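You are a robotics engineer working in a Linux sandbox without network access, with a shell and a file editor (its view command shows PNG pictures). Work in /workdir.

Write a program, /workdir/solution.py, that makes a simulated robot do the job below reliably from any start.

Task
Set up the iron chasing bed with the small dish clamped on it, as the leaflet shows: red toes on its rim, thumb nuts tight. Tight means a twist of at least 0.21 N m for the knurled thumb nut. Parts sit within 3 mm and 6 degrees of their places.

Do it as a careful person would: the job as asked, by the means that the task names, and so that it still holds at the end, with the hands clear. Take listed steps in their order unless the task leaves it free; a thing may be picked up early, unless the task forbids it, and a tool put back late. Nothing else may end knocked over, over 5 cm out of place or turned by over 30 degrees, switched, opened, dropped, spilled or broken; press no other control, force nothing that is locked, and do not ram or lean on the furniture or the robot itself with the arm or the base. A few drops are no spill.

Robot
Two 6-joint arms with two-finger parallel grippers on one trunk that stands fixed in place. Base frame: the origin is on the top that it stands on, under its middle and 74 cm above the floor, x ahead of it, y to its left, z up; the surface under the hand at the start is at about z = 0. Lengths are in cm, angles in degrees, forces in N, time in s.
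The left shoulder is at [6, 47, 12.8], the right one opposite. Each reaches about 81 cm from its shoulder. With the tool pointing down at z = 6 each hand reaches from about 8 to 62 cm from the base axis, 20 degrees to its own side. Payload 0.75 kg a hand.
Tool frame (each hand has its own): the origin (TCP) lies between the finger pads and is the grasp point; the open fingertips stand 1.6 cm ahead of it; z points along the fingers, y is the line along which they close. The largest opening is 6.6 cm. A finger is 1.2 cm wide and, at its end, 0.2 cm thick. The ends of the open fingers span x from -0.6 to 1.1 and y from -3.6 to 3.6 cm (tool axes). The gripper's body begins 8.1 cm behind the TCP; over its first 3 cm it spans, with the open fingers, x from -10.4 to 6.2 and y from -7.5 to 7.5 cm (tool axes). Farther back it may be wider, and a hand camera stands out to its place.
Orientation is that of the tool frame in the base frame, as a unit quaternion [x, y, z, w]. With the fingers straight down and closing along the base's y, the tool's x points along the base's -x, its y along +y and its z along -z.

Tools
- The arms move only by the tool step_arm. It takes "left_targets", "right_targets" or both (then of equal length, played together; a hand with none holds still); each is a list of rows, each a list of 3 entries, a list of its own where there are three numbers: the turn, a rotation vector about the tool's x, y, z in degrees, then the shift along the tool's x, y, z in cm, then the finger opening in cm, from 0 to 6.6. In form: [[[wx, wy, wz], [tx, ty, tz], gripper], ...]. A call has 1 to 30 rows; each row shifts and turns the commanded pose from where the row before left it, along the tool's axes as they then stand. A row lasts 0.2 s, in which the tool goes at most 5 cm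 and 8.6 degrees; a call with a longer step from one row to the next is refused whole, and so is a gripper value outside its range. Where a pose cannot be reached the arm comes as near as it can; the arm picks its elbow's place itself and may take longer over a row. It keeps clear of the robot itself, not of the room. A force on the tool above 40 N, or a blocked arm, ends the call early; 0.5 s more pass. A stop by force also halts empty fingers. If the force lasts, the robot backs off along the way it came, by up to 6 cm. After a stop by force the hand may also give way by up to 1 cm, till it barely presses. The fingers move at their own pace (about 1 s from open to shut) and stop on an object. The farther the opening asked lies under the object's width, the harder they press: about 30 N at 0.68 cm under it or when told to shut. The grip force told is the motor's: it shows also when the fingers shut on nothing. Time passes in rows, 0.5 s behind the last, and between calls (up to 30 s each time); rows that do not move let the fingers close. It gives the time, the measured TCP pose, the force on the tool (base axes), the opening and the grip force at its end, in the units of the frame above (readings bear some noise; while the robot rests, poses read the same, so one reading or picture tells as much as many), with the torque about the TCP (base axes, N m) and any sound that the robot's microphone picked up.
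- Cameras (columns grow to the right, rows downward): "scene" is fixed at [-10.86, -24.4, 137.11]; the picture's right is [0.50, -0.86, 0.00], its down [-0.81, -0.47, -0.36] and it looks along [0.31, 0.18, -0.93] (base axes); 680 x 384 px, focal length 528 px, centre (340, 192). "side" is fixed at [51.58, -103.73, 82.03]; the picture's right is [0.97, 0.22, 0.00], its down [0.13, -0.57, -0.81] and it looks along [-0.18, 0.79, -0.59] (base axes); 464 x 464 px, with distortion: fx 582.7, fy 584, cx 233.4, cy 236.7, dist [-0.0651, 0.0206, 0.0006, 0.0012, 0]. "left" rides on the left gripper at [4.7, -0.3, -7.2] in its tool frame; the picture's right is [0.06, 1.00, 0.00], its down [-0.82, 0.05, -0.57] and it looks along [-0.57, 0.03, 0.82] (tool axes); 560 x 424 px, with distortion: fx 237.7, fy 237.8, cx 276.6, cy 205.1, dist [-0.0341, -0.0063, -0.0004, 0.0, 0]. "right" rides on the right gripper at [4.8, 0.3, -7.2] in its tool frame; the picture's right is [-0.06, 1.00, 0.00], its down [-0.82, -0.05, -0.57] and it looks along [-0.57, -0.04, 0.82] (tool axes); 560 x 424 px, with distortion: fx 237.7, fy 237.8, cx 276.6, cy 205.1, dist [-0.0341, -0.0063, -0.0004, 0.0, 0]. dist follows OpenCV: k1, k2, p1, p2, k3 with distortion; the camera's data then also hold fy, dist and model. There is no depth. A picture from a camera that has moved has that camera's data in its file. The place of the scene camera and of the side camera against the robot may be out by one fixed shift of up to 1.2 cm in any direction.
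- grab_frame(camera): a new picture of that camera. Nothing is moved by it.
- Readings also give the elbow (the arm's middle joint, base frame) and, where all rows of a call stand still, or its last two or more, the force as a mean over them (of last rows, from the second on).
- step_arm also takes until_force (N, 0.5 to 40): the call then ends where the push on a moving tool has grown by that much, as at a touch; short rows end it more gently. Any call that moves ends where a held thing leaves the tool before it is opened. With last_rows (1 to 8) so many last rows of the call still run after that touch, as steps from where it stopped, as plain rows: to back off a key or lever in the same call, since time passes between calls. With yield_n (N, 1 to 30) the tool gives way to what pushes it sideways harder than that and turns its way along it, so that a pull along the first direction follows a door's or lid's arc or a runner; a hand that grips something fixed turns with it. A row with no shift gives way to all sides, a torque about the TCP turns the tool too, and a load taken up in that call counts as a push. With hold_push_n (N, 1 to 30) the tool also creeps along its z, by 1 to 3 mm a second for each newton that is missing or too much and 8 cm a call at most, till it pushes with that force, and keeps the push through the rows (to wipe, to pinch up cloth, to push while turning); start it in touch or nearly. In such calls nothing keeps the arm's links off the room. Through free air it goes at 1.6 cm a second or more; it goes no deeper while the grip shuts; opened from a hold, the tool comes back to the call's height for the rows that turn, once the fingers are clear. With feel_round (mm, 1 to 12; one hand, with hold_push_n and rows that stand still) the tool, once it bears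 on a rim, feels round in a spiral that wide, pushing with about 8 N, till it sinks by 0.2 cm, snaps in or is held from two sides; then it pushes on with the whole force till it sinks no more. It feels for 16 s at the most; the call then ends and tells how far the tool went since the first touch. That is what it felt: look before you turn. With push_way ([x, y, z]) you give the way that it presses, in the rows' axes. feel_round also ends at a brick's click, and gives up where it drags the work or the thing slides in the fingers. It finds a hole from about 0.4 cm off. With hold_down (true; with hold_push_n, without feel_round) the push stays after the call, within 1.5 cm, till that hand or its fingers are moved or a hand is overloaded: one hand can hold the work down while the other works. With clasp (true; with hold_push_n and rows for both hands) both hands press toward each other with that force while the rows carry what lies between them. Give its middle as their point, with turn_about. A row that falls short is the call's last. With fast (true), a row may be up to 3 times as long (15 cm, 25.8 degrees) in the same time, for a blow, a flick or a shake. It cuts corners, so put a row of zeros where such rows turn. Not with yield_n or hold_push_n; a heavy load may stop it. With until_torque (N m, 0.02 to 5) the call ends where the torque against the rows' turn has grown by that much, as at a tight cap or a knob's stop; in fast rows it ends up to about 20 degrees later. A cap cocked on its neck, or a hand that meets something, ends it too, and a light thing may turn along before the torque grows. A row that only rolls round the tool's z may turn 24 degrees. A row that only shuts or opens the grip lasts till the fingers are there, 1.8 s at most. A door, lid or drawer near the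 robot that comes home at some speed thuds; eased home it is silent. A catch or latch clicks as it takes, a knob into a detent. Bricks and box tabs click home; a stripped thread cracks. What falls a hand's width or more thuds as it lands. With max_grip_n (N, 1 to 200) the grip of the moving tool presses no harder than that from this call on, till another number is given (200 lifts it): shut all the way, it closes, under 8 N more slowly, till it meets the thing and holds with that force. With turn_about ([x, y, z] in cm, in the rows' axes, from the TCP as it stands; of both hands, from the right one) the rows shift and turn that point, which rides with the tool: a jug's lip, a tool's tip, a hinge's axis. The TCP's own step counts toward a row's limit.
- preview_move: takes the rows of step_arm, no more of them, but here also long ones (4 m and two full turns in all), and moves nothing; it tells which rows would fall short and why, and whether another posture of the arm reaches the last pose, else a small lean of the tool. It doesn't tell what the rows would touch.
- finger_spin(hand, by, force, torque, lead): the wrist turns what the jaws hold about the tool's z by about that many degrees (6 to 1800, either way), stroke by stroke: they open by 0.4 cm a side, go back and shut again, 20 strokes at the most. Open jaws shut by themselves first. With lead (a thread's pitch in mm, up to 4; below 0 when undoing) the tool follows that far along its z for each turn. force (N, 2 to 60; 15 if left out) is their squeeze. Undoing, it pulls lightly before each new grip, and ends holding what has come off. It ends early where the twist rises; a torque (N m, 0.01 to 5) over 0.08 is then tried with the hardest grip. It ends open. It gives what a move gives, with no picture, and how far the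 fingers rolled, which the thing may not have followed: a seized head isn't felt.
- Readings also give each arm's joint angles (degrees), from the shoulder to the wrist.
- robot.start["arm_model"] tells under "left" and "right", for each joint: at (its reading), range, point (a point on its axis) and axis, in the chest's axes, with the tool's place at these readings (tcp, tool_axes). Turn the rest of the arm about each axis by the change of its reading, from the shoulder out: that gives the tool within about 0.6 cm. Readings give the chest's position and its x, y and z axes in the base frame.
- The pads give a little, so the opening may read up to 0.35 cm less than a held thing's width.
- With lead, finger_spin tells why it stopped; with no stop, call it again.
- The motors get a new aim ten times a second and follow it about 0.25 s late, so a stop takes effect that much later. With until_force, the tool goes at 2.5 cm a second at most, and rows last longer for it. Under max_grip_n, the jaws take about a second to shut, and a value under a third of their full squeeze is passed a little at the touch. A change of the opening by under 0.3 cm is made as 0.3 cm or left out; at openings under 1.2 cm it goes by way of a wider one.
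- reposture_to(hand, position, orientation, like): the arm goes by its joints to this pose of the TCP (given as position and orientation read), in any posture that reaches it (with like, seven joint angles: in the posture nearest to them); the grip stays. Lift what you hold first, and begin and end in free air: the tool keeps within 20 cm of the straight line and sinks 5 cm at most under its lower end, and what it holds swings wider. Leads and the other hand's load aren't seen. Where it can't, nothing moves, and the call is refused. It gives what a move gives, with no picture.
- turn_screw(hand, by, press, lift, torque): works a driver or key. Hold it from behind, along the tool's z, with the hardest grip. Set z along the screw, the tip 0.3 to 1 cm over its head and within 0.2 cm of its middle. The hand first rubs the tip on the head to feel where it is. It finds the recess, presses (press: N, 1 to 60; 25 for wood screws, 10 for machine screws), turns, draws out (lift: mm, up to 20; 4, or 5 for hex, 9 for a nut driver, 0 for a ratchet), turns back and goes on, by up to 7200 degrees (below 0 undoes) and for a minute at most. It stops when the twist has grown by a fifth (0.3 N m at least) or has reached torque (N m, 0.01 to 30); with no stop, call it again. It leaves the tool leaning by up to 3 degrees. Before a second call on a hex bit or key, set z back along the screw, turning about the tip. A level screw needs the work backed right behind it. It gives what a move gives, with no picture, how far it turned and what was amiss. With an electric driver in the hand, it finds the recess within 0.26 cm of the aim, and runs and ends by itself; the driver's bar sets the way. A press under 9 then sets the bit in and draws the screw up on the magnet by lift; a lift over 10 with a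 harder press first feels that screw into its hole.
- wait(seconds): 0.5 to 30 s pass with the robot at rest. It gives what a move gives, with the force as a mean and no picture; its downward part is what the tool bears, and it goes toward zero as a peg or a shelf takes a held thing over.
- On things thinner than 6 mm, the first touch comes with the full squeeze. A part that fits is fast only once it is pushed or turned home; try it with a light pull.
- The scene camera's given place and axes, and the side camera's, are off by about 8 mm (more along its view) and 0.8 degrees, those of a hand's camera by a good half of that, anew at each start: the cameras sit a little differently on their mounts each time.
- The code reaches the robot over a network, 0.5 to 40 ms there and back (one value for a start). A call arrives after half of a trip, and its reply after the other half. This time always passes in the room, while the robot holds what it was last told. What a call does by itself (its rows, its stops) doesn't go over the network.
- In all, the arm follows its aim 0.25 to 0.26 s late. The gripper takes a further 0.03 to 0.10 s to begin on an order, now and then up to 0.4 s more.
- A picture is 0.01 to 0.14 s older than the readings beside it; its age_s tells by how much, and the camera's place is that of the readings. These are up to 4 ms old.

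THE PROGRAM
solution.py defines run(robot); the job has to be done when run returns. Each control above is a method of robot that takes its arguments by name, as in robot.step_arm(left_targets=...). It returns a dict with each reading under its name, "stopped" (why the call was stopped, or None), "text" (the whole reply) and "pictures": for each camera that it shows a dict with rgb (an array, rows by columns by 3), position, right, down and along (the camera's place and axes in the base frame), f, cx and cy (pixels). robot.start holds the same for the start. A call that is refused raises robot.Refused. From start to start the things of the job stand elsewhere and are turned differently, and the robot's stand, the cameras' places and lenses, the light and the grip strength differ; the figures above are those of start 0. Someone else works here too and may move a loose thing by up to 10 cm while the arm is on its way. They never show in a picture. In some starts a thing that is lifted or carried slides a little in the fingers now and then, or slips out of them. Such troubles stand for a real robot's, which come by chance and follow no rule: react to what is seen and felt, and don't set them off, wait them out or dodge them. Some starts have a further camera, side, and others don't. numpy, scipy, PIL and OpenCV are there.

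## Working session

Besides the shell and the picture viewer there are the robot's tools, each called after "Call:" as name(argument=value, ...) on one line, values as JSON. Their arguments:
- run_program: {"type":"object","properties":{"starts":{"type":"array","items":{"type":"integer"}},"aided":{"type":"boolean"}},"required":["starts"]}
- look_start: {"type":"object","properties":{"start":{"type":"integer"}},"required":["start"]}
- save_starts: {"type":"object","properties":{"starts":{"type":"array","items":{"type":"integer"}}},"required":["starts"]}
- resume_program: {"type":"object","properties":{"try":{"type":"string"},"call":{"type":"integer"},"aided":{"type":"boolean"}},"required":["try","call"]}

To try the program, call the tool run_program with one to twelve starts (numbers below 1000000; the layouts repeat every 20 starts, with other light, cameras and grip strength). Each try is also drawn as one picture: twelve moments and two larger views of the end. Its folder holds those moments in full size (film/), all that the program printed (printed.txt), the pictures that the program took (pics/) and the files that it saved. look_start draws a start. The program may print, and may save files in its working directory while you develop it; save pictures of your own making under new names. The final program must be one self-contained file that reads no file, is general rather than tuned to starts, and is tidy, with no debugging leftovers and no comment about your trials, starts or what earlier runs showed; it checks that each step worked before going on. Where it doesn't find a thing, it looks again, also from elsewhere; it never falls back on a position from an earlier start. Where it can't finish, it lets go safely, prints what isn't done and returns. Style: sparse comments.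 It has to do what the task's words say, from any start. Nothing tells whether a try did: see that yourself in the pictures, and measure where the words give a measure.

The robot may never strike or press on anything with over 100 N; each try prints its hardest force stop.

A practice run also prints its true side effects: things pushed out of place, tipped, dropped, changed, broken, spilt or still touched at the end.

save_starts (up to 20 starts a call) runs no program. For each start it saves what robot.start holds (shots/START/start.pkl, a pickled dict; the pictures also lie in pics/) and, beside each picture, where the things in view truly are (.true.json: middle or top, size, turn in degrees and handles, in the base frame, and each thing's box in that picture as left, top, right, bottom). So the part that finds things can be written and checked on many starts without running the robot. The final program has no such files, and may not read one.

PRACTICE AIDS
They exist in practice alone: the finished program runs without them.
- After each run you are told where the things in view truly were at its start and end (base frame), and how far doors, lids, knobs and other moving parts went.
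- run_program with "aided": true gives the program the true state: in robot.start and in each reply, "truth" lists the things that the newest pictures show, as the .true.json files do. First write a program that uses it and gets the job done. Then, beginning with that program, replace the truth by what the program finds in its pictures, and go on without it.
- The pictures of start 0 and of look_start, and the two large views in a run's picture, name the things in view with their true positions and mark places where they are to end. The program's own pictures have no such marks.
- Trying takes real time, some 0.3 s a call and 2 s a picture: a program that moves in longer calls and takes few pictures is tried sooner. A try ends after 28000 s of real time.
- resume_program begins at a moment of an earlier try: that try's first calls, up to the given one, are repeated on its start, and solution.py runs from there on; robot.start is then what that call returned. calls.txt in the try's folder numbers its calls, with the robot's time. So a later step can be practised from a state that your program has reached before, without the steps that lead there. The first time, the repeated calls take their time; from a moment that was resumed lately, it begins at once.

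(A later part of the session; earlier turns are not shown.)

Call:
run_program(starts=[400,401,402,403,404,405,406,407,408,409,410,411], aided=false)

```text
start 400: the program ran to its end; ended at 1768 s after 1031 calls; force stops 0; side effects: none; picture: runs/030_start400/film.png
truly, at the start (base frame, cm): iron chasing bed middle [36.0, 2.5, 4.7], turned -90.0 degrees; round steel stake middle [36.2, -28.8, 1.8], turned -45.0 degrees; wooden backing ring middle [44.5, -18.0, 1.8], turned -90.0 degrees; small scribed dish middle [40.9, 30.8, 2.0], turned -119.0 degrees; clamp pillar middle [18.1, 16.9, 1.8], turned -146.0 degrees; red-toed clamp finger middle [47.6, -29.9, 1.5], turned 161.0 degrees; clamp pillar middle [17.4, -3.4, 0.9], turned 91.0 degrees; red-toed clamp finger middle [43.5, -35.3, 1.5], turned 160.0 degrees; clamp pillar middle [24.3, 31.1, 2.8], turned 25.0 degrees; red-toed clamp finger middle [33.3, -21.4, 1.5], turned 165.0 degrees; knurled thumb nut middle [25.6, -19.1, 1.9], turned 165.0 degrees; knurled thumb nut middle [19.6, -33.5, 0.9], turned 129.0 degrees; knurled thumb nut middle [26.4, -24.4, 1.9], turned 82.0 degrees; beige felt board middle [36.0, 2.5, 0.5], turned -90.0 degrees; leaflet middle [62.8, 4.0, 13.3], turned -92.0 degrees
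truly, at the end (base frame, cm): iron chasing bed middle [36.0, 2.5, 4.7], turned -90.0 degrees; round steel stake middle [36.1, 2.5, 3.6], turned -18.0 degrees; wooden backing ring middle [36.0, 2.5, 3.6], turned -45.0 degrees; small scribed dish middle [36.0, 2.6, 5.4], turned -150.0 degrees; clamp pillar middle [31.8, 9.8, 4.6], turned -127.0 degrees; red-toed clamp finger middle [31.5, 10.3, 6.9], turned 120.0 degrees; clamp pillar middle [44.5, 2.4, 4.6], turned 129.0 degrees; red-toed clamp finger middle [31.6, -5.3, 6.9], turned -120.0 degrees; clamp pillar middle [31.8, -4.9, 4.6], turned 23.0 degrees; red-toed clamp finger middle [45.0, 2.5, 6.9], turned 1.0 degrees; knurled thumb nut middle [44.5, 2.5, 8.2], turned 12.0 degrees; knurled thumb nut middle [31.8, -4.8, 8.2], turned 35.0 degrees; knurled thumb nut middle [31.8, 9.8, 8.2], turned 80.0 degrees
the stake is no longer where it was
the right arm was held up: stopped in row 10 (right hand): the held thing left the tool; the commanded pose is now the measured one
the left arm was held up: stopped in row 6 (left hand): the held thing left the tool; the commanded pose is now the measured one
the right arm was held up: stopped in row 7 (right hand): the held thing left the tool; the commanded pose is now the measured one
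The dish is clamped on the bed.

start 401: the program ran to its end; ended at 1298 s after 755 calls; force stops 0; side effects: none; picture: runs/030_start401/film.png
truly, at the start (base frame, cm): iron chasing bed middle [31.0, 2.5, 4.7], turned -90.0 degrees; round steel stake middle [27.3, -34.1, 1.8], turned -51.0 degrees; wooden backing ring middle [42.6, -18.4, 1.8], turned 83.0 degrees; small scribed dish middle [41.2, 33.4, 2.0], turned 83.0 degrees; clamp pillar middle [10.9, 17.3, 1.8], turned -95.0 degrees; red-toed clamp finger middle [28.5, -15.5, 1.5], turned -180.0 degrees; clamp pillar middle [25.6, 29.7, 2.8], turned -80.0 degrees; red-toed clamp finger middle [30.8, -23.1, 1.5], turned 58.0 degrees; clamp pillar middle [13.9, 30.6, 1.8], turned 78.0 degrees; red-toed clamp finger middle [38.1, -34.5, 1.5], turned 115.0 degrees; knurled thumb nut middle [12.0, -32.3, 0.9], turned 59.0 degrees; knurled thumb nut middle [13.7, -5.9, 0.9], turned -29.0 degrees; knurled thumb nut middle [13.4, -17.7, 0.9], turned 40.0 degrees; beige felt board middle [31.0, 2.5, 0.5], turned -90.0 degrees; leaflet middle [58.5, 2.5, 13.3], turned -90.0 degrees
truly, at the end (base frame, cm): iron chasing bed middle [31.0, 2.6, 4.7], turned -90.0 degrees; round steel stake middle [31.0, 2.6, 3.6], turned -19.0 degrees; wooden backing ring middle [31.0, 2.7, 3.6], turned 109.0 degrees; small scribed dish middle [30.9, 2.6, 5.4], turned 40.0 degrees; clamp pillar middle [26.8, 9.8, 4.6], turned -84.0 degrees; red-toed clamp finger middle [40.0, 2.6, 6.9], turned 0.0 degrees; clamp pillar middle [39.4, 2.5, 4.6], turned -67.0 degrees; red-toed clamp finger middle [26.5, 10.4, 6.9], turned 120.0 degrees; clamp pillar middle [26.8, -4.8, 4.6], turned -180.0 degrees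; red-toed clamp finger middle [26.5, -5.2, 6.9], turned -120.0 degrees; knurled thumb nut middle [26.7, -4.8, 8.2], turned 23.0 degrees; knurled thumb nut middle [39.4, 2.6, 8.2], turned -154.0 degrees; knurled thumb nut middle [26.7, 9.9, 8.2], turned -55.0 degrees
The dish is clamped on the bed.

start 402: the program ran to its end; ended at 1555 s after 893 calls; force stops 0; side effects: none; picture: runs/030_start402/film.png
truly, at the start (base frame, cm): iron chasing bed middle [31.0, 2.5, 4.7], turned -90.0 degrees; round steel stake middle [42.6, -36.5, 1.5], turned 67.0 degrees; wooden backing ring middle [39.5, -18.0, 1.8], turned -90.0 degrees; small scribed dish middle [27.3, 32.2, 2.0], turned -100.0 degrees; clamp pillar middle [14.4, 11.7, 1.8], turned 155.0 degrees; red-toed clamp finger middle [27.4, -20.0, 1.5], turned 163.0 degrees; clamp pillar middle [12.5, -1.6, 0.9], turned 93.0 degrees; red-toed clamp finger middle [46.9, -29.4, 0.9], turned -90.0 degrees; clamp pillar middle [14.6, 25.9, 1.8], turned 95.0 degrees; red-toed clamp finger middle [32.5, -29.1, 1.5], turned 88.0 degrees; knurled thumb nut middle [19.7, -22.6, 1.9], turned 105.0 degrees; knurled thumb nut middle [18.1, -36.9, 1.3], turned 179.0 degrees; knurled thumb nut middle [12.8, -15.5, 0.9], turned 62.0 degrees; beige felt board middle [31.0, 2.5, 0.5], turned -90.0 degrees; leaflet middle [57.9, 4.0, 13.3], turned -90.0 degrees
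truly, at the end (base frame, cm): iron chasing bed middle [31.0, 2.5, 4.7], turned -90.0 degrees; round steel stake middle [31.0, 2.6, 3.6], turned -141.0 degrees; wooden backing ring middle [31.0, 2.6, 3.6], turned -61.0 degrees; small scribed dish middle [31.0, 2.7, 5.4], turned -137.0 degrees; clamp pillar middle [39.5, 2.5, 4.6], turned -164.0 degrees; red-toed clamp finger middle [40.1, 2.5, 6.9], turned 0.0 degrees; clamp pillar middle [26.8, 9.8, 4.6], turned -172.0 degrees; red-toed clamp finger middle [26.6, -5.3, 6.9], turned -120.0 degrees; clamp pillar middle [26.7, -4.8, 4.6], turned 158.0 degrees; red-toed clamp finger middle [26.6, 10.3, 6.9], turned 120.0 degrees; knurled thumb nut middle [39.4, 2.5, 8.2], turned 114.0 degrees; knurled thumb nut middle [26.8, -4.8, 8.2], turned 149.0 degrees; knurled thumb nut middle [26.8, 9.8, 8.2], turned -23.0 degrees
the clamp finger is no longer where it was
The dish is clamped on the bed.

start 403: the program ran to its end; ended at 1578 s after 870 calls; force stops 0; side effects: none; picture: runs/030_start403/film.png
truly, at the start (base frame, cm): iron chasing bed middle [36.4, 7.5, 4.7], turned -90.0 degrees; round steel stake middle [45.2, -22.5, 1.8], turned 135.0 degrees; wooden backing ring middle [44.9, -13.0, 1.8], turned -90.0 degrees; small scribed dish middle [39.4, 41.2, 2.0], turned 175.0 degrees; clamp pillar middle [18.5, 26.7, 0.9], turned -90.0 degrees; red-toed clamp finger middle [34.4, -17.3, 1.5], turned -132.0 degrees; clamp pillar middle [19.2, 14.4, 0.9], turned 85.0 degrees; red-toed clamp finger middle [39.6, -29.7, 1.5], turned -137.0 degrees; clamp pillar middle [30.6, 30.0, 2.8], turned 104.0 degrees; red-toed clamp finger middle [33.8, -23.5, 1.5], turned 180.0 degrees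; knurled thumb nut middle [16.6, -8.9, 0.9], turned 21.0 degrees; knurled thumb nut middle [18.9, -28.6, 0.9], turned -170.0 degrees; knurled thumb nut middle [26.6, -29.7, 1.9], turned 88.0 degrees; beige felt board middle [36.4, 7.5, 0.5], turned -90.0 degrees; leaflet middle [64.3, 7.1, 13.3], turned -90.0 degrees
truly, at the end (base frame, cm): iron chasing bed middle [36.4, 7.4, 4.7], turned -90.0 degrees; round steel stake middle [36.4, 7.5, 3.6], turned 166.0 degrees; wooden backing ring middle [36.4, 7.4, 3.6], turned 51.0 degrees; small scribed dish middle [36.3, 7.3, 5.4], turned 145.0 degrees; clamp pillar middle [32.1, 0.2, 4.6], turned -97.0 degrees; red-toed clamp finger middle [45.3, 7.4, 6.9], turned 0.0 degrees; red-toed clamp finger middle [31.9, -0.3, 6.9], turned -120.0 degrees; clamp pillar middle [44.8, 7.4, 4.6], turned 127.0 degrees; red-toed clamp finger middle [31.9, 15.2, 6.9], turned 120.0 degrees; knurled thumb nut middle [44.8, 7.4, 8.2], turned 60.0 degrees; knurled thumb nut middle [32.1, 0.1, 8.2], turned -161.0 degrees; knurled thumb nut middle [32.1, 14.8, 8.2], turned 119.0 degrees; beige felt board middle [36.4, 7.4, 0.5], turned -90.0 degrees
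the pillar has slid too far out of the fingers
The dish is clamped on the bed.

start 404: the program ran to its end; ended at 1403 s after 800 calls; force stops 0; side effects: none; picture: runs/030_start404/film.png
truly, at the start (base frame, cm): iron chasing bed middle [36.0, 7.5, 4.7], turned -88.0 degrees; round steel stake middle [34.8, -9.0, 1.8], turned 82.0 degrees; wooden backing ring middle [45.1, -12.8, 1.8], turned -88.0 degrees; small scribed dish middle [41.7, 37.5, 2.0], turned -72.0 degrees; clamp pillar middle [19.5, 4.3, 1.8], turned 140.0 degrees; red-toed clamp finger middle [35.1, -25.0, 1.5], turned 11.0 degrees; clamp pillar middle [20.1, 41.8, 2.8], turned -63.0 degrees; red-toed clamp finger middle [46.0, -22.3, 1.5], turned -162.0 degrees; clamp pillar middle [21.0, 23.5, 2.8], turned 132.0 degrees; red-toed clamp finger middle [39.2, -29.3, 1.5], turned 17.0 degrees; knurled thumb nut middle [27.1, -30.7, 1.9], turned -8.0 degrees; knurled thumb nut middle [26.0, -12.3, 1.9], turned -73.0 degrees; knurled thumb nut middle [17.1, -20.7, 0.9], turned -108.0 degrees; beige felt board middle [36.0, 7.5, 0.5], turned -88.0 degrees; leaflet middle [64.7, 3.8, 13.3], turned -90.0 degrees
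truly, at the end (base frame, cm): iron chasing bed middle [35.9, 7.5, 4.7], turned -88.0 degrees; round steel stake middle [35.9, 7.6, 3.6], turned 102.0 degrees; wooden backing ring middle [35.9, 7.5, 3.6], turned 158.0 degrees; small scribed dish middle [36.0, 7.5, 5.4], turned -96.0 degrees; clamp pillar middle [31.4, 14.7, 4.6], turned 159.0 degrees; red-toed clamp finger middle [31.2, 15.1, 6.9], turned 122.0 degrees; clamp pillar middle [31.9, 0.0, 4.6], turned 160.0 degrees; red-toed clamp finger middle [44.9, 7.7, 6.9], turned 2.0 degrees; clamp pillar middle [44.4, 7.7, 4.6], turned 177.0 degrees; red-toed clamp finger middle [31.6, -0.4, 6.9], turned -118.0 degrees; knurled thumb nut middle [31.9, 0.1, 8.2], turned 0.0 degrees; knurled thumb nut middle [44.4, 7.8, 8.2], turned -48.0 degrees; knurled thumb nut middle [31.5, 14.7, 8.2], turned 148.0 degrees; beige felt board middle [35.9, 7.5, 0.5], turned -88.0 degrees
the pillar is no longer where it was
The dish is clamped on the bed.

start 405: the program ran to its end; ended at 2188 s after 1284 calls; force stops 0; side effects: none; picture: runs/030_start405/film.png
truly, at the start (base frame, cm): iron chasing bed middle [31.5, 5.7, 4.7], turned -90.0 degrees; round steel stake middle [45.2, -33.1, 1.5], turned 43.0 degrees; wooden backing ring middle [39.7, -13.5, 1.8], turned 14.0 degrees; small scribed dish middle [37.0, 29.7, 2.0], turned -90.0 degrees; clamp pillar middle [12.9, 22.1, 1.8], turned 164.0 degrees; red-toed clamp finger middle [28.9, -12.3, 1.5], turned 180.0 degrees; clamp pillar middle [10.7, 17.7, 1.8], turned -79.0 degrees; red-toed clamp finger middle [31.4, -30.6, 1.5], turned -62.0 degrees; clamp pillar middle [23.3, 41.0, 2.8], turned -81.0 degrees; red-toed clamp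 finger middle [28.3, -22.7, 1.5], turned 123.0 degrees; knurled thumb nut middle [12.7, -14.3, 0.9], turned -57.0 degrees; knurled thumb nut middle [15.4, -2.7, 1.0], turned -26.0 degrees; knurled thumb nut middle [11.9, 2.5, 0.9], turned 168.0 degrees; beige felt board middle [31.5, 5.7, 0.5], turned -90.0 degrees; leaflet middle [58.2, 0.9, 13.3], turned -91.0 degrees
truly, at the end (base frame, cm): iron chasing bed middle [31.5, 5.7, 4.7], turned -90.0 degrees; round steel stake middle [31.5, 5.8, 3.6], turned -168.0 degrees; wooden backing ring middle [31.5, 5.8, 3.6], turned 61.0 degrees; small scribed dish middle [31.5, 5.7, 5.4], turned -114.0 degrees; clamp pillar middle [40.0, 5.7, 4.6], turned -130.0 degrees; red-toed clamp finger middle [40.4, 5.8, 6.9], turned -3.0 degrees; clamp pillar middle [27.3, -1.6, 4.6], turned -82.0 degrees; red-toed clamp finger middle [27.0, -2.0, 6.9], turned -120.0 degrees; clamp pillar middle [27.3, 13.1, 4.6], turned -129.0 degrees; red-toed clamp finger middle [27.1, 13.6, 6.9], turned 120.0 degrees; knurled thumb nut middle [27.3, -1.6, 8.2], turned -74.0 degrees; knurled thumb nut middle [40.0, 5.7, 8.2], turned -108.0 degrees; knurled thumb nut middle [27.3, 13.1, 8.2], turned -104.0 degrees; beige felt board middle [31.5, 5.7, 0.5], turned -90.0 degrees
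the left arm was held up: stopped in row 5 (left hand): the held thing left the tool; the commanded pose is now the measured one
the pillar has moved
no pillar was found
no pillar was found
the pillar is no longer where it was
no pillar was found
the right arm was held up: stopped in row 8 (right hand): the held thing left the tool; the commanded pose is now the measured one
The dish is clamped on the bed.

start 406: the program ran to its end; ended at 1527 s after 863 calls; force stops 0; side effects: none; picture: runs/030_start406/film.png
truly, at the start (base frame, cm): iron chasing bed middle [36.3, 10.0, 4.7], turned -91.0 degrees; round steel stake middle [49.3, -21.4, 1.8], turned 128.0 degrees; wooden backing ring middle [44.3, -10.7, 1.8], turned -91.0 degrees; small scribed dish middle [43.0, 44.6, 2.0], turned 112.0 degrees; clamp pillar middle [30.1, 46.3, 2.8], turned -42.0 degrees; red-toed clamp finger middle [35.1, -13.6, 1.5], turned -53.0 degrees; clamp pillar middle [22.6, 45.0, 2.8], turned 5.0 degrees; red-toed clamp finger middle [37.0, -26.0, 1.5], turned -165.0 degrees; clamp pillar middle [26.0, 43.9, 2.8], turned -92.0 degrees; red-toed clamp finger middle [41.8, -19.1, 1.5], turned 166.0 degrees; knurled thumb nut middle [20.0, 4.3, 1.0], turned 68.0 degrees; knurled thumb nut middle [25.2, -27.2, 1.9], turned -179.0 degrees; knurled thumb nut middle [27.4, -21.1, 1.9], turned -91.0 degrees; beige felt board middle [36.3, 10.0, 0.5], turned -91.0 degrees; leaflet middle [64.5, 5.1, 13.3], turned -90.0 degrees
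truly, at the end (base frame, cm): iron chasing bed middle [36.3, 10.0, 4.7], turned -91.0 degrees; round steel stake middle [36.3, 10.1, 3.6], turned -34.0 degrees; wooden backing ring middle [36.4, 10.1, 3.6], turned 8.0 degrees; small scribed dish middle [36.3, 10.0, 5.4], turned 68.0 degrees; clamp pillar middle [32.3, 17.4, 4.6], turned -88.0 degrees; red-toed clamp finger middle [45.3, 9.8, 6.9], turned -1.0 degrees; clamp pillar middle [31.9, 2.9, 4.6], turned -72.0 degrees; red-toed clamp finger middle [31.7, 2.4, 6.9], turned -122.0 degrees; clamp pillar middle [44.8, 9.8, 4.6], turned -98.0 degrees; red-toed clamp finger middle [32.1, 17.9, 6.9], turned 118.0 degrees; knurled thumb nut middle [44.8, 9.8, 8.2], turned 24.0 degrees; knurled thumb nut middle [31.9, 2.8, 8.2], turned 175.0 degrees; knurled thumb nut middle [32.3, 17.4, 8.2], turned -99.0 degrees; beige felt board middle [36.3, 10.0, 0.5], turned -91.0 degrees
the left arm was held up: stopped in row 6 (left hand): the held thing left the tool; the commanded pose is now the measured one
the left arm would run into the robot
the thumb nut is no longer where it was
The dish is clamped on the bed.

start 407: the program ran to its end; ended at 1219 s after 706 calls; force stops 0; side effects: none; picture: runs/030_start407/film.png
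truly, at the start (base frame, cm): iron chasing bed middle [31.0, 2.5, 4.7], turned -90.0 degrees; round steel stake middle [43.9, -26.6, 1.8], turned 67.0 degrees; wooden backing ring middle [39.5, -18.0, 1.8], turned -90.0 degrees; small scribed dish middle [31.5, 31.6, 2.0], turned 33.0 degrees; clamp pillar middle [18.7, 26.5, 2.8], turned 145.0 degrees; red-toed clamp finger middle [27.5, -21.3, 1.5], turned -167.0 degrees; clamp pillar middle [19.0, 37.3, 2.8], turned -107.0 degrees; red-toed clamp finger middle [42.1, -36.2, 1.3], turned -103.0 degrees; clamp pillar middle [13.1, 24.4, 1.8], turned -166.0 degrees; red-toed clamp finger middle [31.6, -29.7, 1.5], turned 123.0 degrees; knurled thumb nut middle [14.4, -9.4, 0.9], turned -26.0 degrees; knurled thumb nut middle [15.0, -1.1, 1.0], turned 110.0 degrees; knurled thumb nut middle [24.0, -29.7, 1.9], turned 21.0 degrees; beige felt board middle [31.0, 2.5, 0.5], turned -90.0 degrees; leaflet middle [59.3, 0.7, 13.3], turned -90.0 degrees
truly, at the end (base frame, cm): iron chasing bed middle [31.0, 2.4, 4.7], turned -90.0 degrees; round steel stake middle [31.0, 2.5, 3.6], turned 92.0 degrees; wooden backing ring middle [31.0, 2.4, 3.6], turned -69.0 degrees; small scribed dish middle [30.9, 2.3, 5.4], turned 3.0 degrees; clamp pillar middle [39.5, 2.4, 4.6], turned -142.0 degrees; red-toed clamp finger middle [40.1, 2.5, 6.9], turned 0.0 degrees; clamp pillar middle [26.8, -4.9, 4.6], turned -21.0 degrees; red-toed clamp finger middle [26.5, -5.4, 6.9], turned -120.0 degrees; clamp pillar middle [26.8, 9.7, 4.6], turned -174.0 degrees; red-toed clamp finger middle [26.6, 10.3, 6.9], turned 120.0 degrees; knurled thumb nut middle [26.8, 9.8, 8.2], turned -96.0 degrees; knurled thumb nut middle [39.5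, 2.4, 8.2], turned 127.0 degrees; knurled thumb nut middle [26.8, -4.9, 8.2], turned -25.0 degrees
The dish is clamped on the bed.

start 408: the program ran to its end; ended at 1431 s after 821 calls; force stops 0; side effects: none; picture: runs/030_start408/film.png
truly, at the start (base frame, cm): iron chasing bed middle [31.1, 4.2, 4.7], turned -89.0 degrees; round steel stake middle [45.0, -28.6, 1.8], turned 18.0 degrees; wooden backing ring middle [39.9, -16.2, 1.8], turned -89.0 degrees; small scribed dish middle [36.6, 39.2, 2.0], turned -129.0 degrees; clamp pillar middle [25.3, 25.2, 2.8], turned -23.0 degrees; red-toed clamp finger middle [35.2, -33.6, 1.5], turned -145.0 degrees; clamp pillar middle [23.1, 39.7, 2.8], turned 1.0 degrees; red-toed clamp finger middle [27.5, -25.1, 1.5], turned -51.0 degrees; clamp pillar middle [12.5, 14.7, 1.8], turned -40.0 degrees; red-toed clamp finger middle [31.5, -14.5, 1.5], turned -73.0 degrees; knurled thumb nut middle [16.8, -35.1, 1.0], turned -5.0 degrees; knurled thumb nut middle [22.4, -15.2, 1.9], turned 52.0 degrees; knurled thumb nut middle [24.5, -31.6, 1.9], turned 27.0 degrees; beige felt board middle [31.1, 4.2, 0.5], turned -89.0 degrees; leaflet middle [58.8, 1.8, 13.3], turned -90.0 degrees
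truly, at the end (base frame, cm): iron chasing bed middle [31.1, 4.2, 4.7], turned -89.0 degrees; round steel stake middle [31.1, 4.3, 3.6], turned 52.0 degrees; wooden backing ring middle [31.2, 4.2, 3.6], turned -84.0 degrees; small scribed dish middle [31.1, 4.2, 5.4], turned -146.0 degrees; clamp pillar middle [39.6, 4.3, 4.6], turned 9.0 degrees; red-toed clamp finger middle [26.7, -3.7, 6.9], turned -119.0 degrees; clamp pillar middle [27.0, -3.2, 4.6], turned -81.0 degrees; red-toed clamp finger middle [26.5, 11.9, 6.9], turned 120.0 degrees; clamp pillar middle [26.8, 11.4, 4.6], turned -19.0 degrees; red-toed clamp finger middle [40.2, 4.3, 6.9], turned 0.0 degrees; knurled thumb nut middle [27.0, -3.1, 8.2], turned 9.0 degrees; knurled thumb nut middle [39.6, 4.3, 8.2], turned -22.0 degrees; knurled thumb nut middle [26.8, 11.5, 8.2], turned 76.0 degrees; beige felt board middle [31.1, 4.2, 0.5], turned -89.0 degrees
the clamp finger does not go onto its seat
The dish is clamped on the bed.

start 409: the program ran to its end; ended at 1476 s after 831 calls; force stops 0; side effects: none; picture: runs/030_start409/film.png
truly, at the start (base frame, cm): iron chasing bed middle [31.6, 10.0, 4.7], turned -98.0 degrees; round steel stake middle [47.1, -28.1, 1.4], turned 107.0 degrees; wooden backing ring middle [39.5, -18.0, 1.8], turned -90.0 degrees; small scribed dish middle [40.7, 33.2, 2.0], turned -96.0 degrees; clamp pillar middle [15.0, 15.8, 1.8], turned -96.0 degrees; red-toed clamp finger middle [28.5, -15.5, 1.5], turned -180.0 degrees; clamp pillar middle [12.4, 10.3, 1.8], turned 174.0 degrees; red-toed clamp finger middle [27.1, -20.0, 1.5], turned -13.0 degrees; clamp pillar middle [17.9, 39.1, 2.8], turned 5.0 degrees; red-toed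 clamp finger middle [35.6, -33.1, 1.5], turned 17.0 degrees; knurled thumb nut middle [10.5, -17.2, 0.9], turned -5.0 degrees; knurled thumb nut middle [19.5, -30.8, 1.9], turned 162.0 degrees; knurled thumb nut middle [14.4, -35.3, 0.9], turned 112.0 degrees; beige felt board middle [31.0, 2.5, 0.5], turned -90.0 degrees; leaflet middle [59.0, 0.5, 13.3], turned -93.0 degrees
truly, at the end (base frame, cm): iron chasing bed middle [31.6, 10.0, 4.7], turned -98.0 degrees; round steel stake middle [31.6, 10.1, 3.6], turned 163.0 degrees; wooden backing ring middle [31.7, 10.1, 3.6], turned 43.0 degrees; small scribed dish middle [31.7, 10.0, 5.4], turned -138.0 degrees; clamp pillar middle [40.0, 8.8, 4.6], turned -45.0 degrees; red-toed clamp finger middle [28.2, 18.3, 6.9], turned 110.0 degrees; clamp pillar middle [28.4, 17.8, 4.6], turned -166.0 degrees; red-toed clamp finger middle [40.5, 8.8, 6.9], turned -8.0 degrees; clamp pillar middle [26.5, 3.3, 4.6], turned -89.0 degrees; red-toed clamp finger middle [26.1, 3.0, 6.9], turned -128.0 degrees; knurled thumb nut middle [40.0, 8.9, 8.2], turned 19.0 degrees; knurled thumb nut middle [28.4, 17.8, 8.2], turned -175.0 degrees; knurled thumb nut middle [26.4, 3.3, 8.2], turned -136.0 degrees
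The dish is clamped on the bed.

start 410: the program ran to its end; ended at 1218 s after 699 calls; force stops 0; side effects: none; picture: runs/030_start410/film.png
truly, at the start (base frame, cm): iron chasing bed middle [31.0, 2.5, 4.7], turned -90.0 degrees; round steel stake middle [28.9, -13.3, 1.8], turned -88.0 degrees; wooden backing ring middle [39.5, -18.0, 1.8], turned -90.0 degrees; small scribed dish middle [32.9, 31.2, 2.0], turned 140.0 degrees; clamp pillar middle [13.1, 12.6, 1.8], turned 126.0 degrees; red-toed clamp finger middle [36.6, -35.8, 1.3], turned -155.0 degrees; clamp pillar middle [12.7, 18.8, 1.8], turned 107.0 degrees; red-toed clamp finger middle [36.7, -29.0, 1.5], turned 151.0 degrees; clamp pillar middle [16.4, 32.9, 2.8], turned 24.0 degrees; red-toed clamp finger middle [47.2, -26.5, 1.1], turned -136.0 degrees; knurled thumb nut middle [16.9, -19.6, 1.9], turned -44.0 degrees; knurled thumb nut middle [13.7, -29.8, 0.9], turned 63.0 degrees; knurled thumb nut middle [13.8, -6.1, 0.9], turned 31.0 degrees; beige felt board middle [31.0, 2.5, 0.5], turned -90.0 degrees; leaflet middle [58.8, 4.3, 13.3], turned -90.0 degrees
truly, at the end (base frame, cm): iron chasing bed middle [30.9, 2.5, 4.7], turned -90.0 degrees; round steel stake middle [30.9, 2.5, 3.6], turned -86.0 degrees; wooden backing ring middle [31.0, 2.5, 3.6], turned -64.0 degrees; small scribed dish middle [31.0, 2.6, 5.4], turned 86.0 degrees; clamp pillar middle [39.4, 2.5, 4.6], turned -172.0 degrees; red-toed clamp finger middle [26.4, -5.2, 6.9], turned -120.0 degrees; clamp pillar middle [26.7, 9.9, 4.6], turned 142.0 degrees; red-toed clamp finger middle [26.5, 10.3, 6.9], turned 120.0 degrees; clamp pillar middle [26.7, -4.7, 4.6], turned 111.0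 degrees; red-toed clamp finger middle [39.9, 2.5, 6.9], turned 0.0 degrees; knurled thumb nut middle [26.7, 9.9, 8.2], turned -40.0 degrees; knurled thumb nut middle [26.7, -4.8, 8.2], turned 72.0 degrees; knurled thumb nut middle [39.4, 2.6, 8.2], turned 12.0 degrees
The dish is clamped on the bed.

start 411: the program ran to its end; ended at 1400 s after 782 calls; force stops 0; side effects: none; picture: runs/030_start411/film.png
truly, at the start (base frame, cm): iron chasing bed middle [36.6, 11.5, 4.7], turned -89.0 degrees; round steel stake middle [51.0, -24.7, 1.8], turned -29.0 degrees; wooden backing ring middle [45.5, -8.8, 1.8], turned -89.0 degrees; small scribed dish middle [40.6, 42.9, 2.0], turned -64.0 degrees; clamp pillar middle [25.0, 32.1, 2.8], turned 146.0 degrees; red-toed clamp finger middle [34.4, -6.5, 1.5], turned -179.0 degrees; clamp pillar middle [18.6, 26.4, 0.9], turned 91.0 degrees; red-toed clamp finger middle [40.7, -19.0, 1.5], turned 152.0 degrees; clamp pillar middle [19.1, 14.2, 1.8], turned -32.0 degrees; red-toed clamp finger middle [38.5, -25.9, 1.5], turned -14.0 degrees; knurled thumb nut middle [15.6, -23.4, 0.9], turned 93.0 degrees; knurled thumb nut middle [22.4, -12.4, 1.9], turned -179.0 degrees; knurled thumb nut middle [20.8, 4.5, 1.0], turned -60.0 degrees; beige felt board middle [36.6, 11.5, 0.5], turned -89.0 degrees; leaflet middle [64.4, 8.2, 13.3], turned -91.0 degrees
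truly, at the end (base frame, cm): iron chasing bed middle [36.7, 11.5, 4.7], turned -89.0 degrees; round steel stake middle [36.6, 11.5, 3.6], turned -67.0 degrees; wooden backing ring middle [36.6, 11.5, 3.6], turned 131.0 degrees; small scribed dish middle [36.6, 11.7, 5.4], turned -85.0 degrees; clamp pillar middle [32.4, 18.8, 4.6], turned 131.0 degrees; red-toed clamp finger middle [45.7, 11.7, 6.9], turned 1.0 degrees; clamp pillar middle [32.5, 4.1, 4.6], turned 55.0 degrees; red-toed clamp finger middle [32.1, 19.2, 6.9], turned 121.0 degrees; clamp pillar middle [45.2, 11.7, 4.6], turned 8.0 degrees; red-toed clamp finger middle [32.4, 3.7, 6.9], turned -119.0 degrees; knurled thumb nut middle [32.6, 4.1, 8.2], turned 70.0 degrees; knurled thumb nut middle [32.3, 18.8, 8.2], turned -159.0 degrees; knurled thumb nut middle [45.1, 11.7, 8.2], turned -102.0 degrees; beige felt board middle [36.7, 11.5, 0.5], turned -89.0 degrees; leaflet middle [64.4, 8.2, 13.3], turned -91.0 degrees
the pillar has slid too far out of the fingers
the dish has moved
The dish is clamped on the bed.
```

```bash
cd /workdir; cmp solution.py runs/030_start405/solution.py && echo same; ls runs/030_start403 runs/030_start403/film; cat runs/030_start405/printed.txt; grep -c . runs/030_start405/calls.txt
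```

```text
same
runs/030_start403:
calls.txt
film
film.png
pics
printed.txt
solution.py

runs/030_start403/film:
00_0s.png
01_44s.png
02_99s.png
03_151s.png
04_265s.png
05_369s.png
06_566s.png
07_780s.png
08_969s.png
09_1138s.png
10_1403s.png
11_1578s.png
the left arm was held up: stopped in row 5 (left hand): the held thing left the tool; the commanded pose is now the measured one
the pillar has moved
no pillar was found
no pillar was found
the pillar is no longer where it was
no pillar was found
the right arm was held up: stopped in row 8 (right hand): the held thing left the tool; the commanded pose is now the measured one
The dish is clamped on the bed.
1284
```

View /workdir/runs/030_start403/film.png

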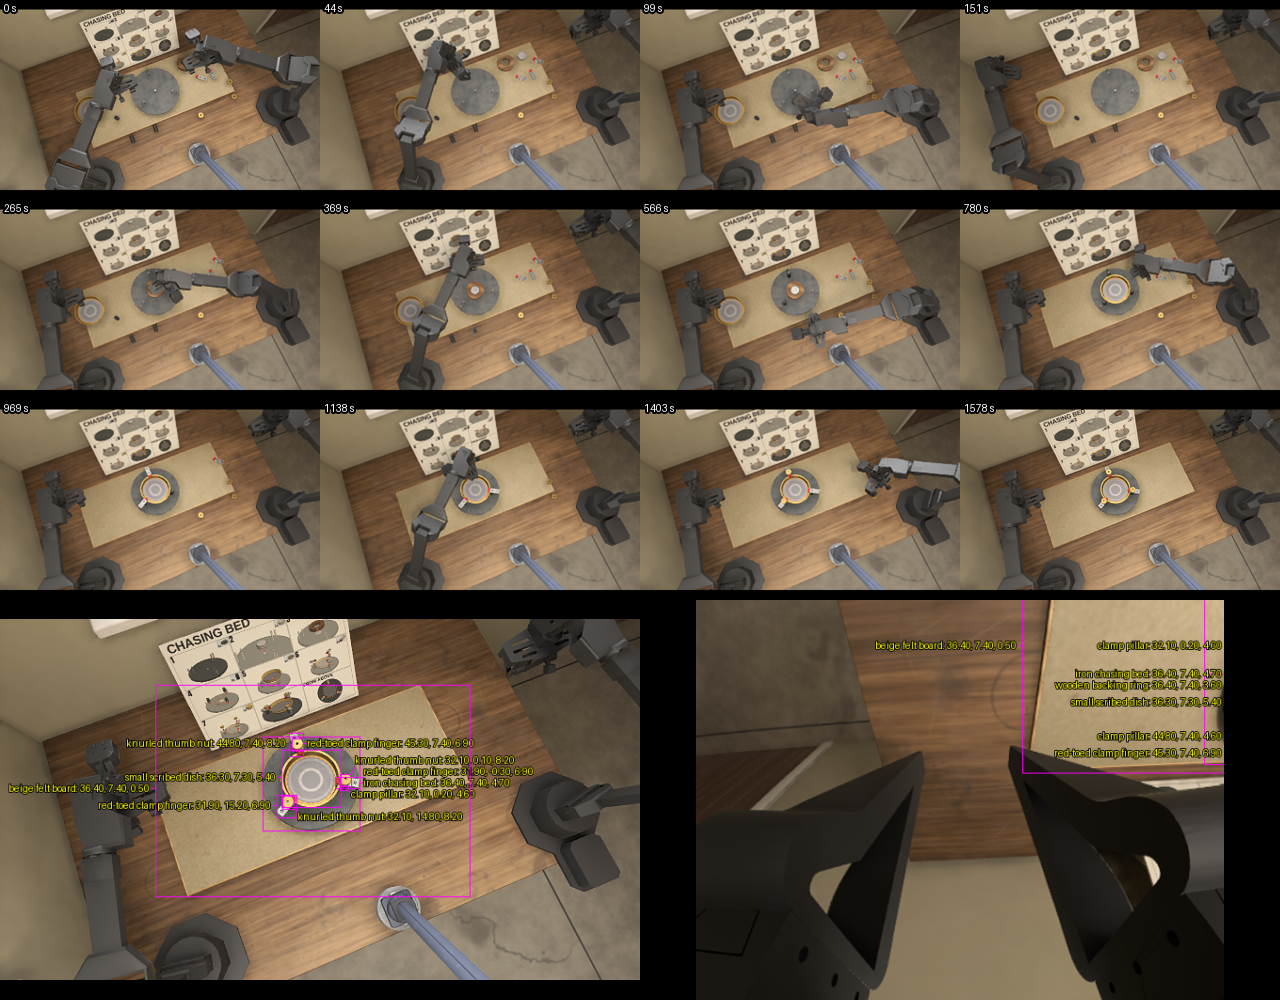

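View /workdir/runs/030_start405/film.png

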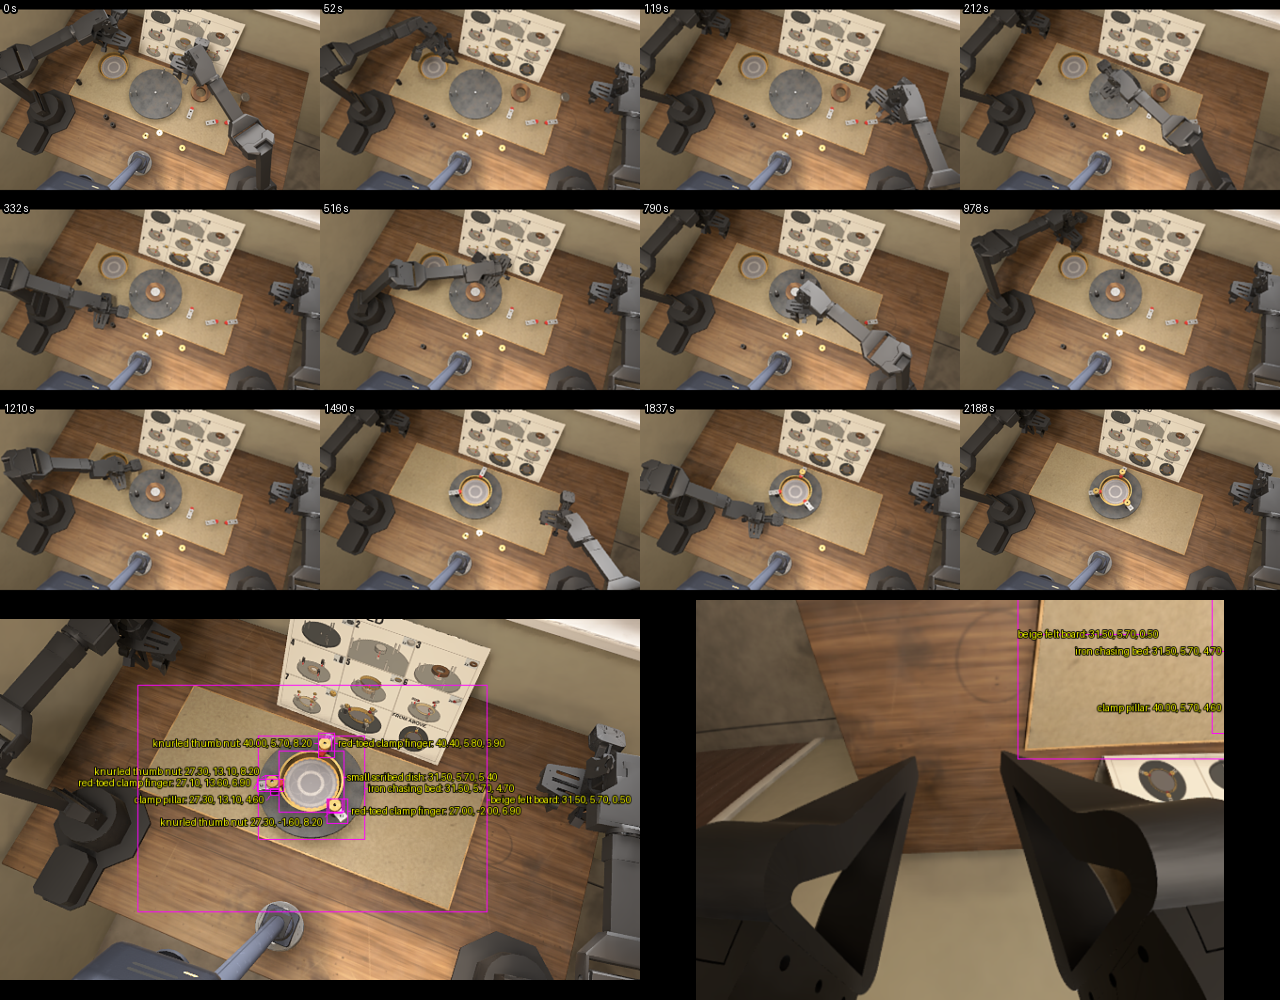

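```bash
cd /workdir; cmp solution.py dev/core.py && echo same_as_core; cmp solution.py dev/old/final_v5.py && echo same_as_backup; python -m py_compile solution.py && echo compiles; wc -l solution.py; grep -nE "truth|open\(|pickle|imwrite|imread|\.json|np\.load|np\.save" solution.py; echo ---; grep -n "#" solution.py | head -60; ls -d */ | head -30
```

```text
same_as_core
same_as_backup
compiles
1781 solution.py
---
20:# Readings of a tight nut's twist, in N m; about 0.05 of them is the wrist's own friction.
32:# ---------------------------------------------------------------- poses
109:# ---------------------------------------------------------------- shapes
110:# An edge is a row of point, tangent, outward direction, expected colour step and length.
225:# ---------------------------------------------------------------- pictures
376:# ---------------------------------------------------------------- arms
381:    # Spread of the joint offsets, the base's shift and tilt, and the tool's shift and tilt.
395:        # Per joint, the middle and half width of the band of aims in which friction holds it still.
564:# ---------------------------------------------------------------- calibration
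650:# ---------------------------------------------------------------- parts
669:        # The share of its edges that a fit has to find, and the turns that leave it looking the same.
675:        # A grasp is the tool's pose on the part; holds give the frame between the pads, width and depths.
765:# ---------------------------------------------------------------- free space
938:# ---------------------------------------------------------------- finding things
1046:    # A wide part's rims are easily taken for each other, so a middling fit of one is shaken and tried again.
1066:    # The dish rocks between the pads, and a fit gains by tipping it out of the picture unless that is weighed.
1081:# ---------------------------------------------------------------- planning
1169:# ---------------------------------------------------------------- looking round
1362:                # Brass can have the very colour of the felt.
1406:# ---------------------------------------------------------------- the job
1409:    # Where a part that does not go on is tried next: sideways, and turned about its stud.
__pycache__/
dev/
pics/
runs/
shots/
start0/
```

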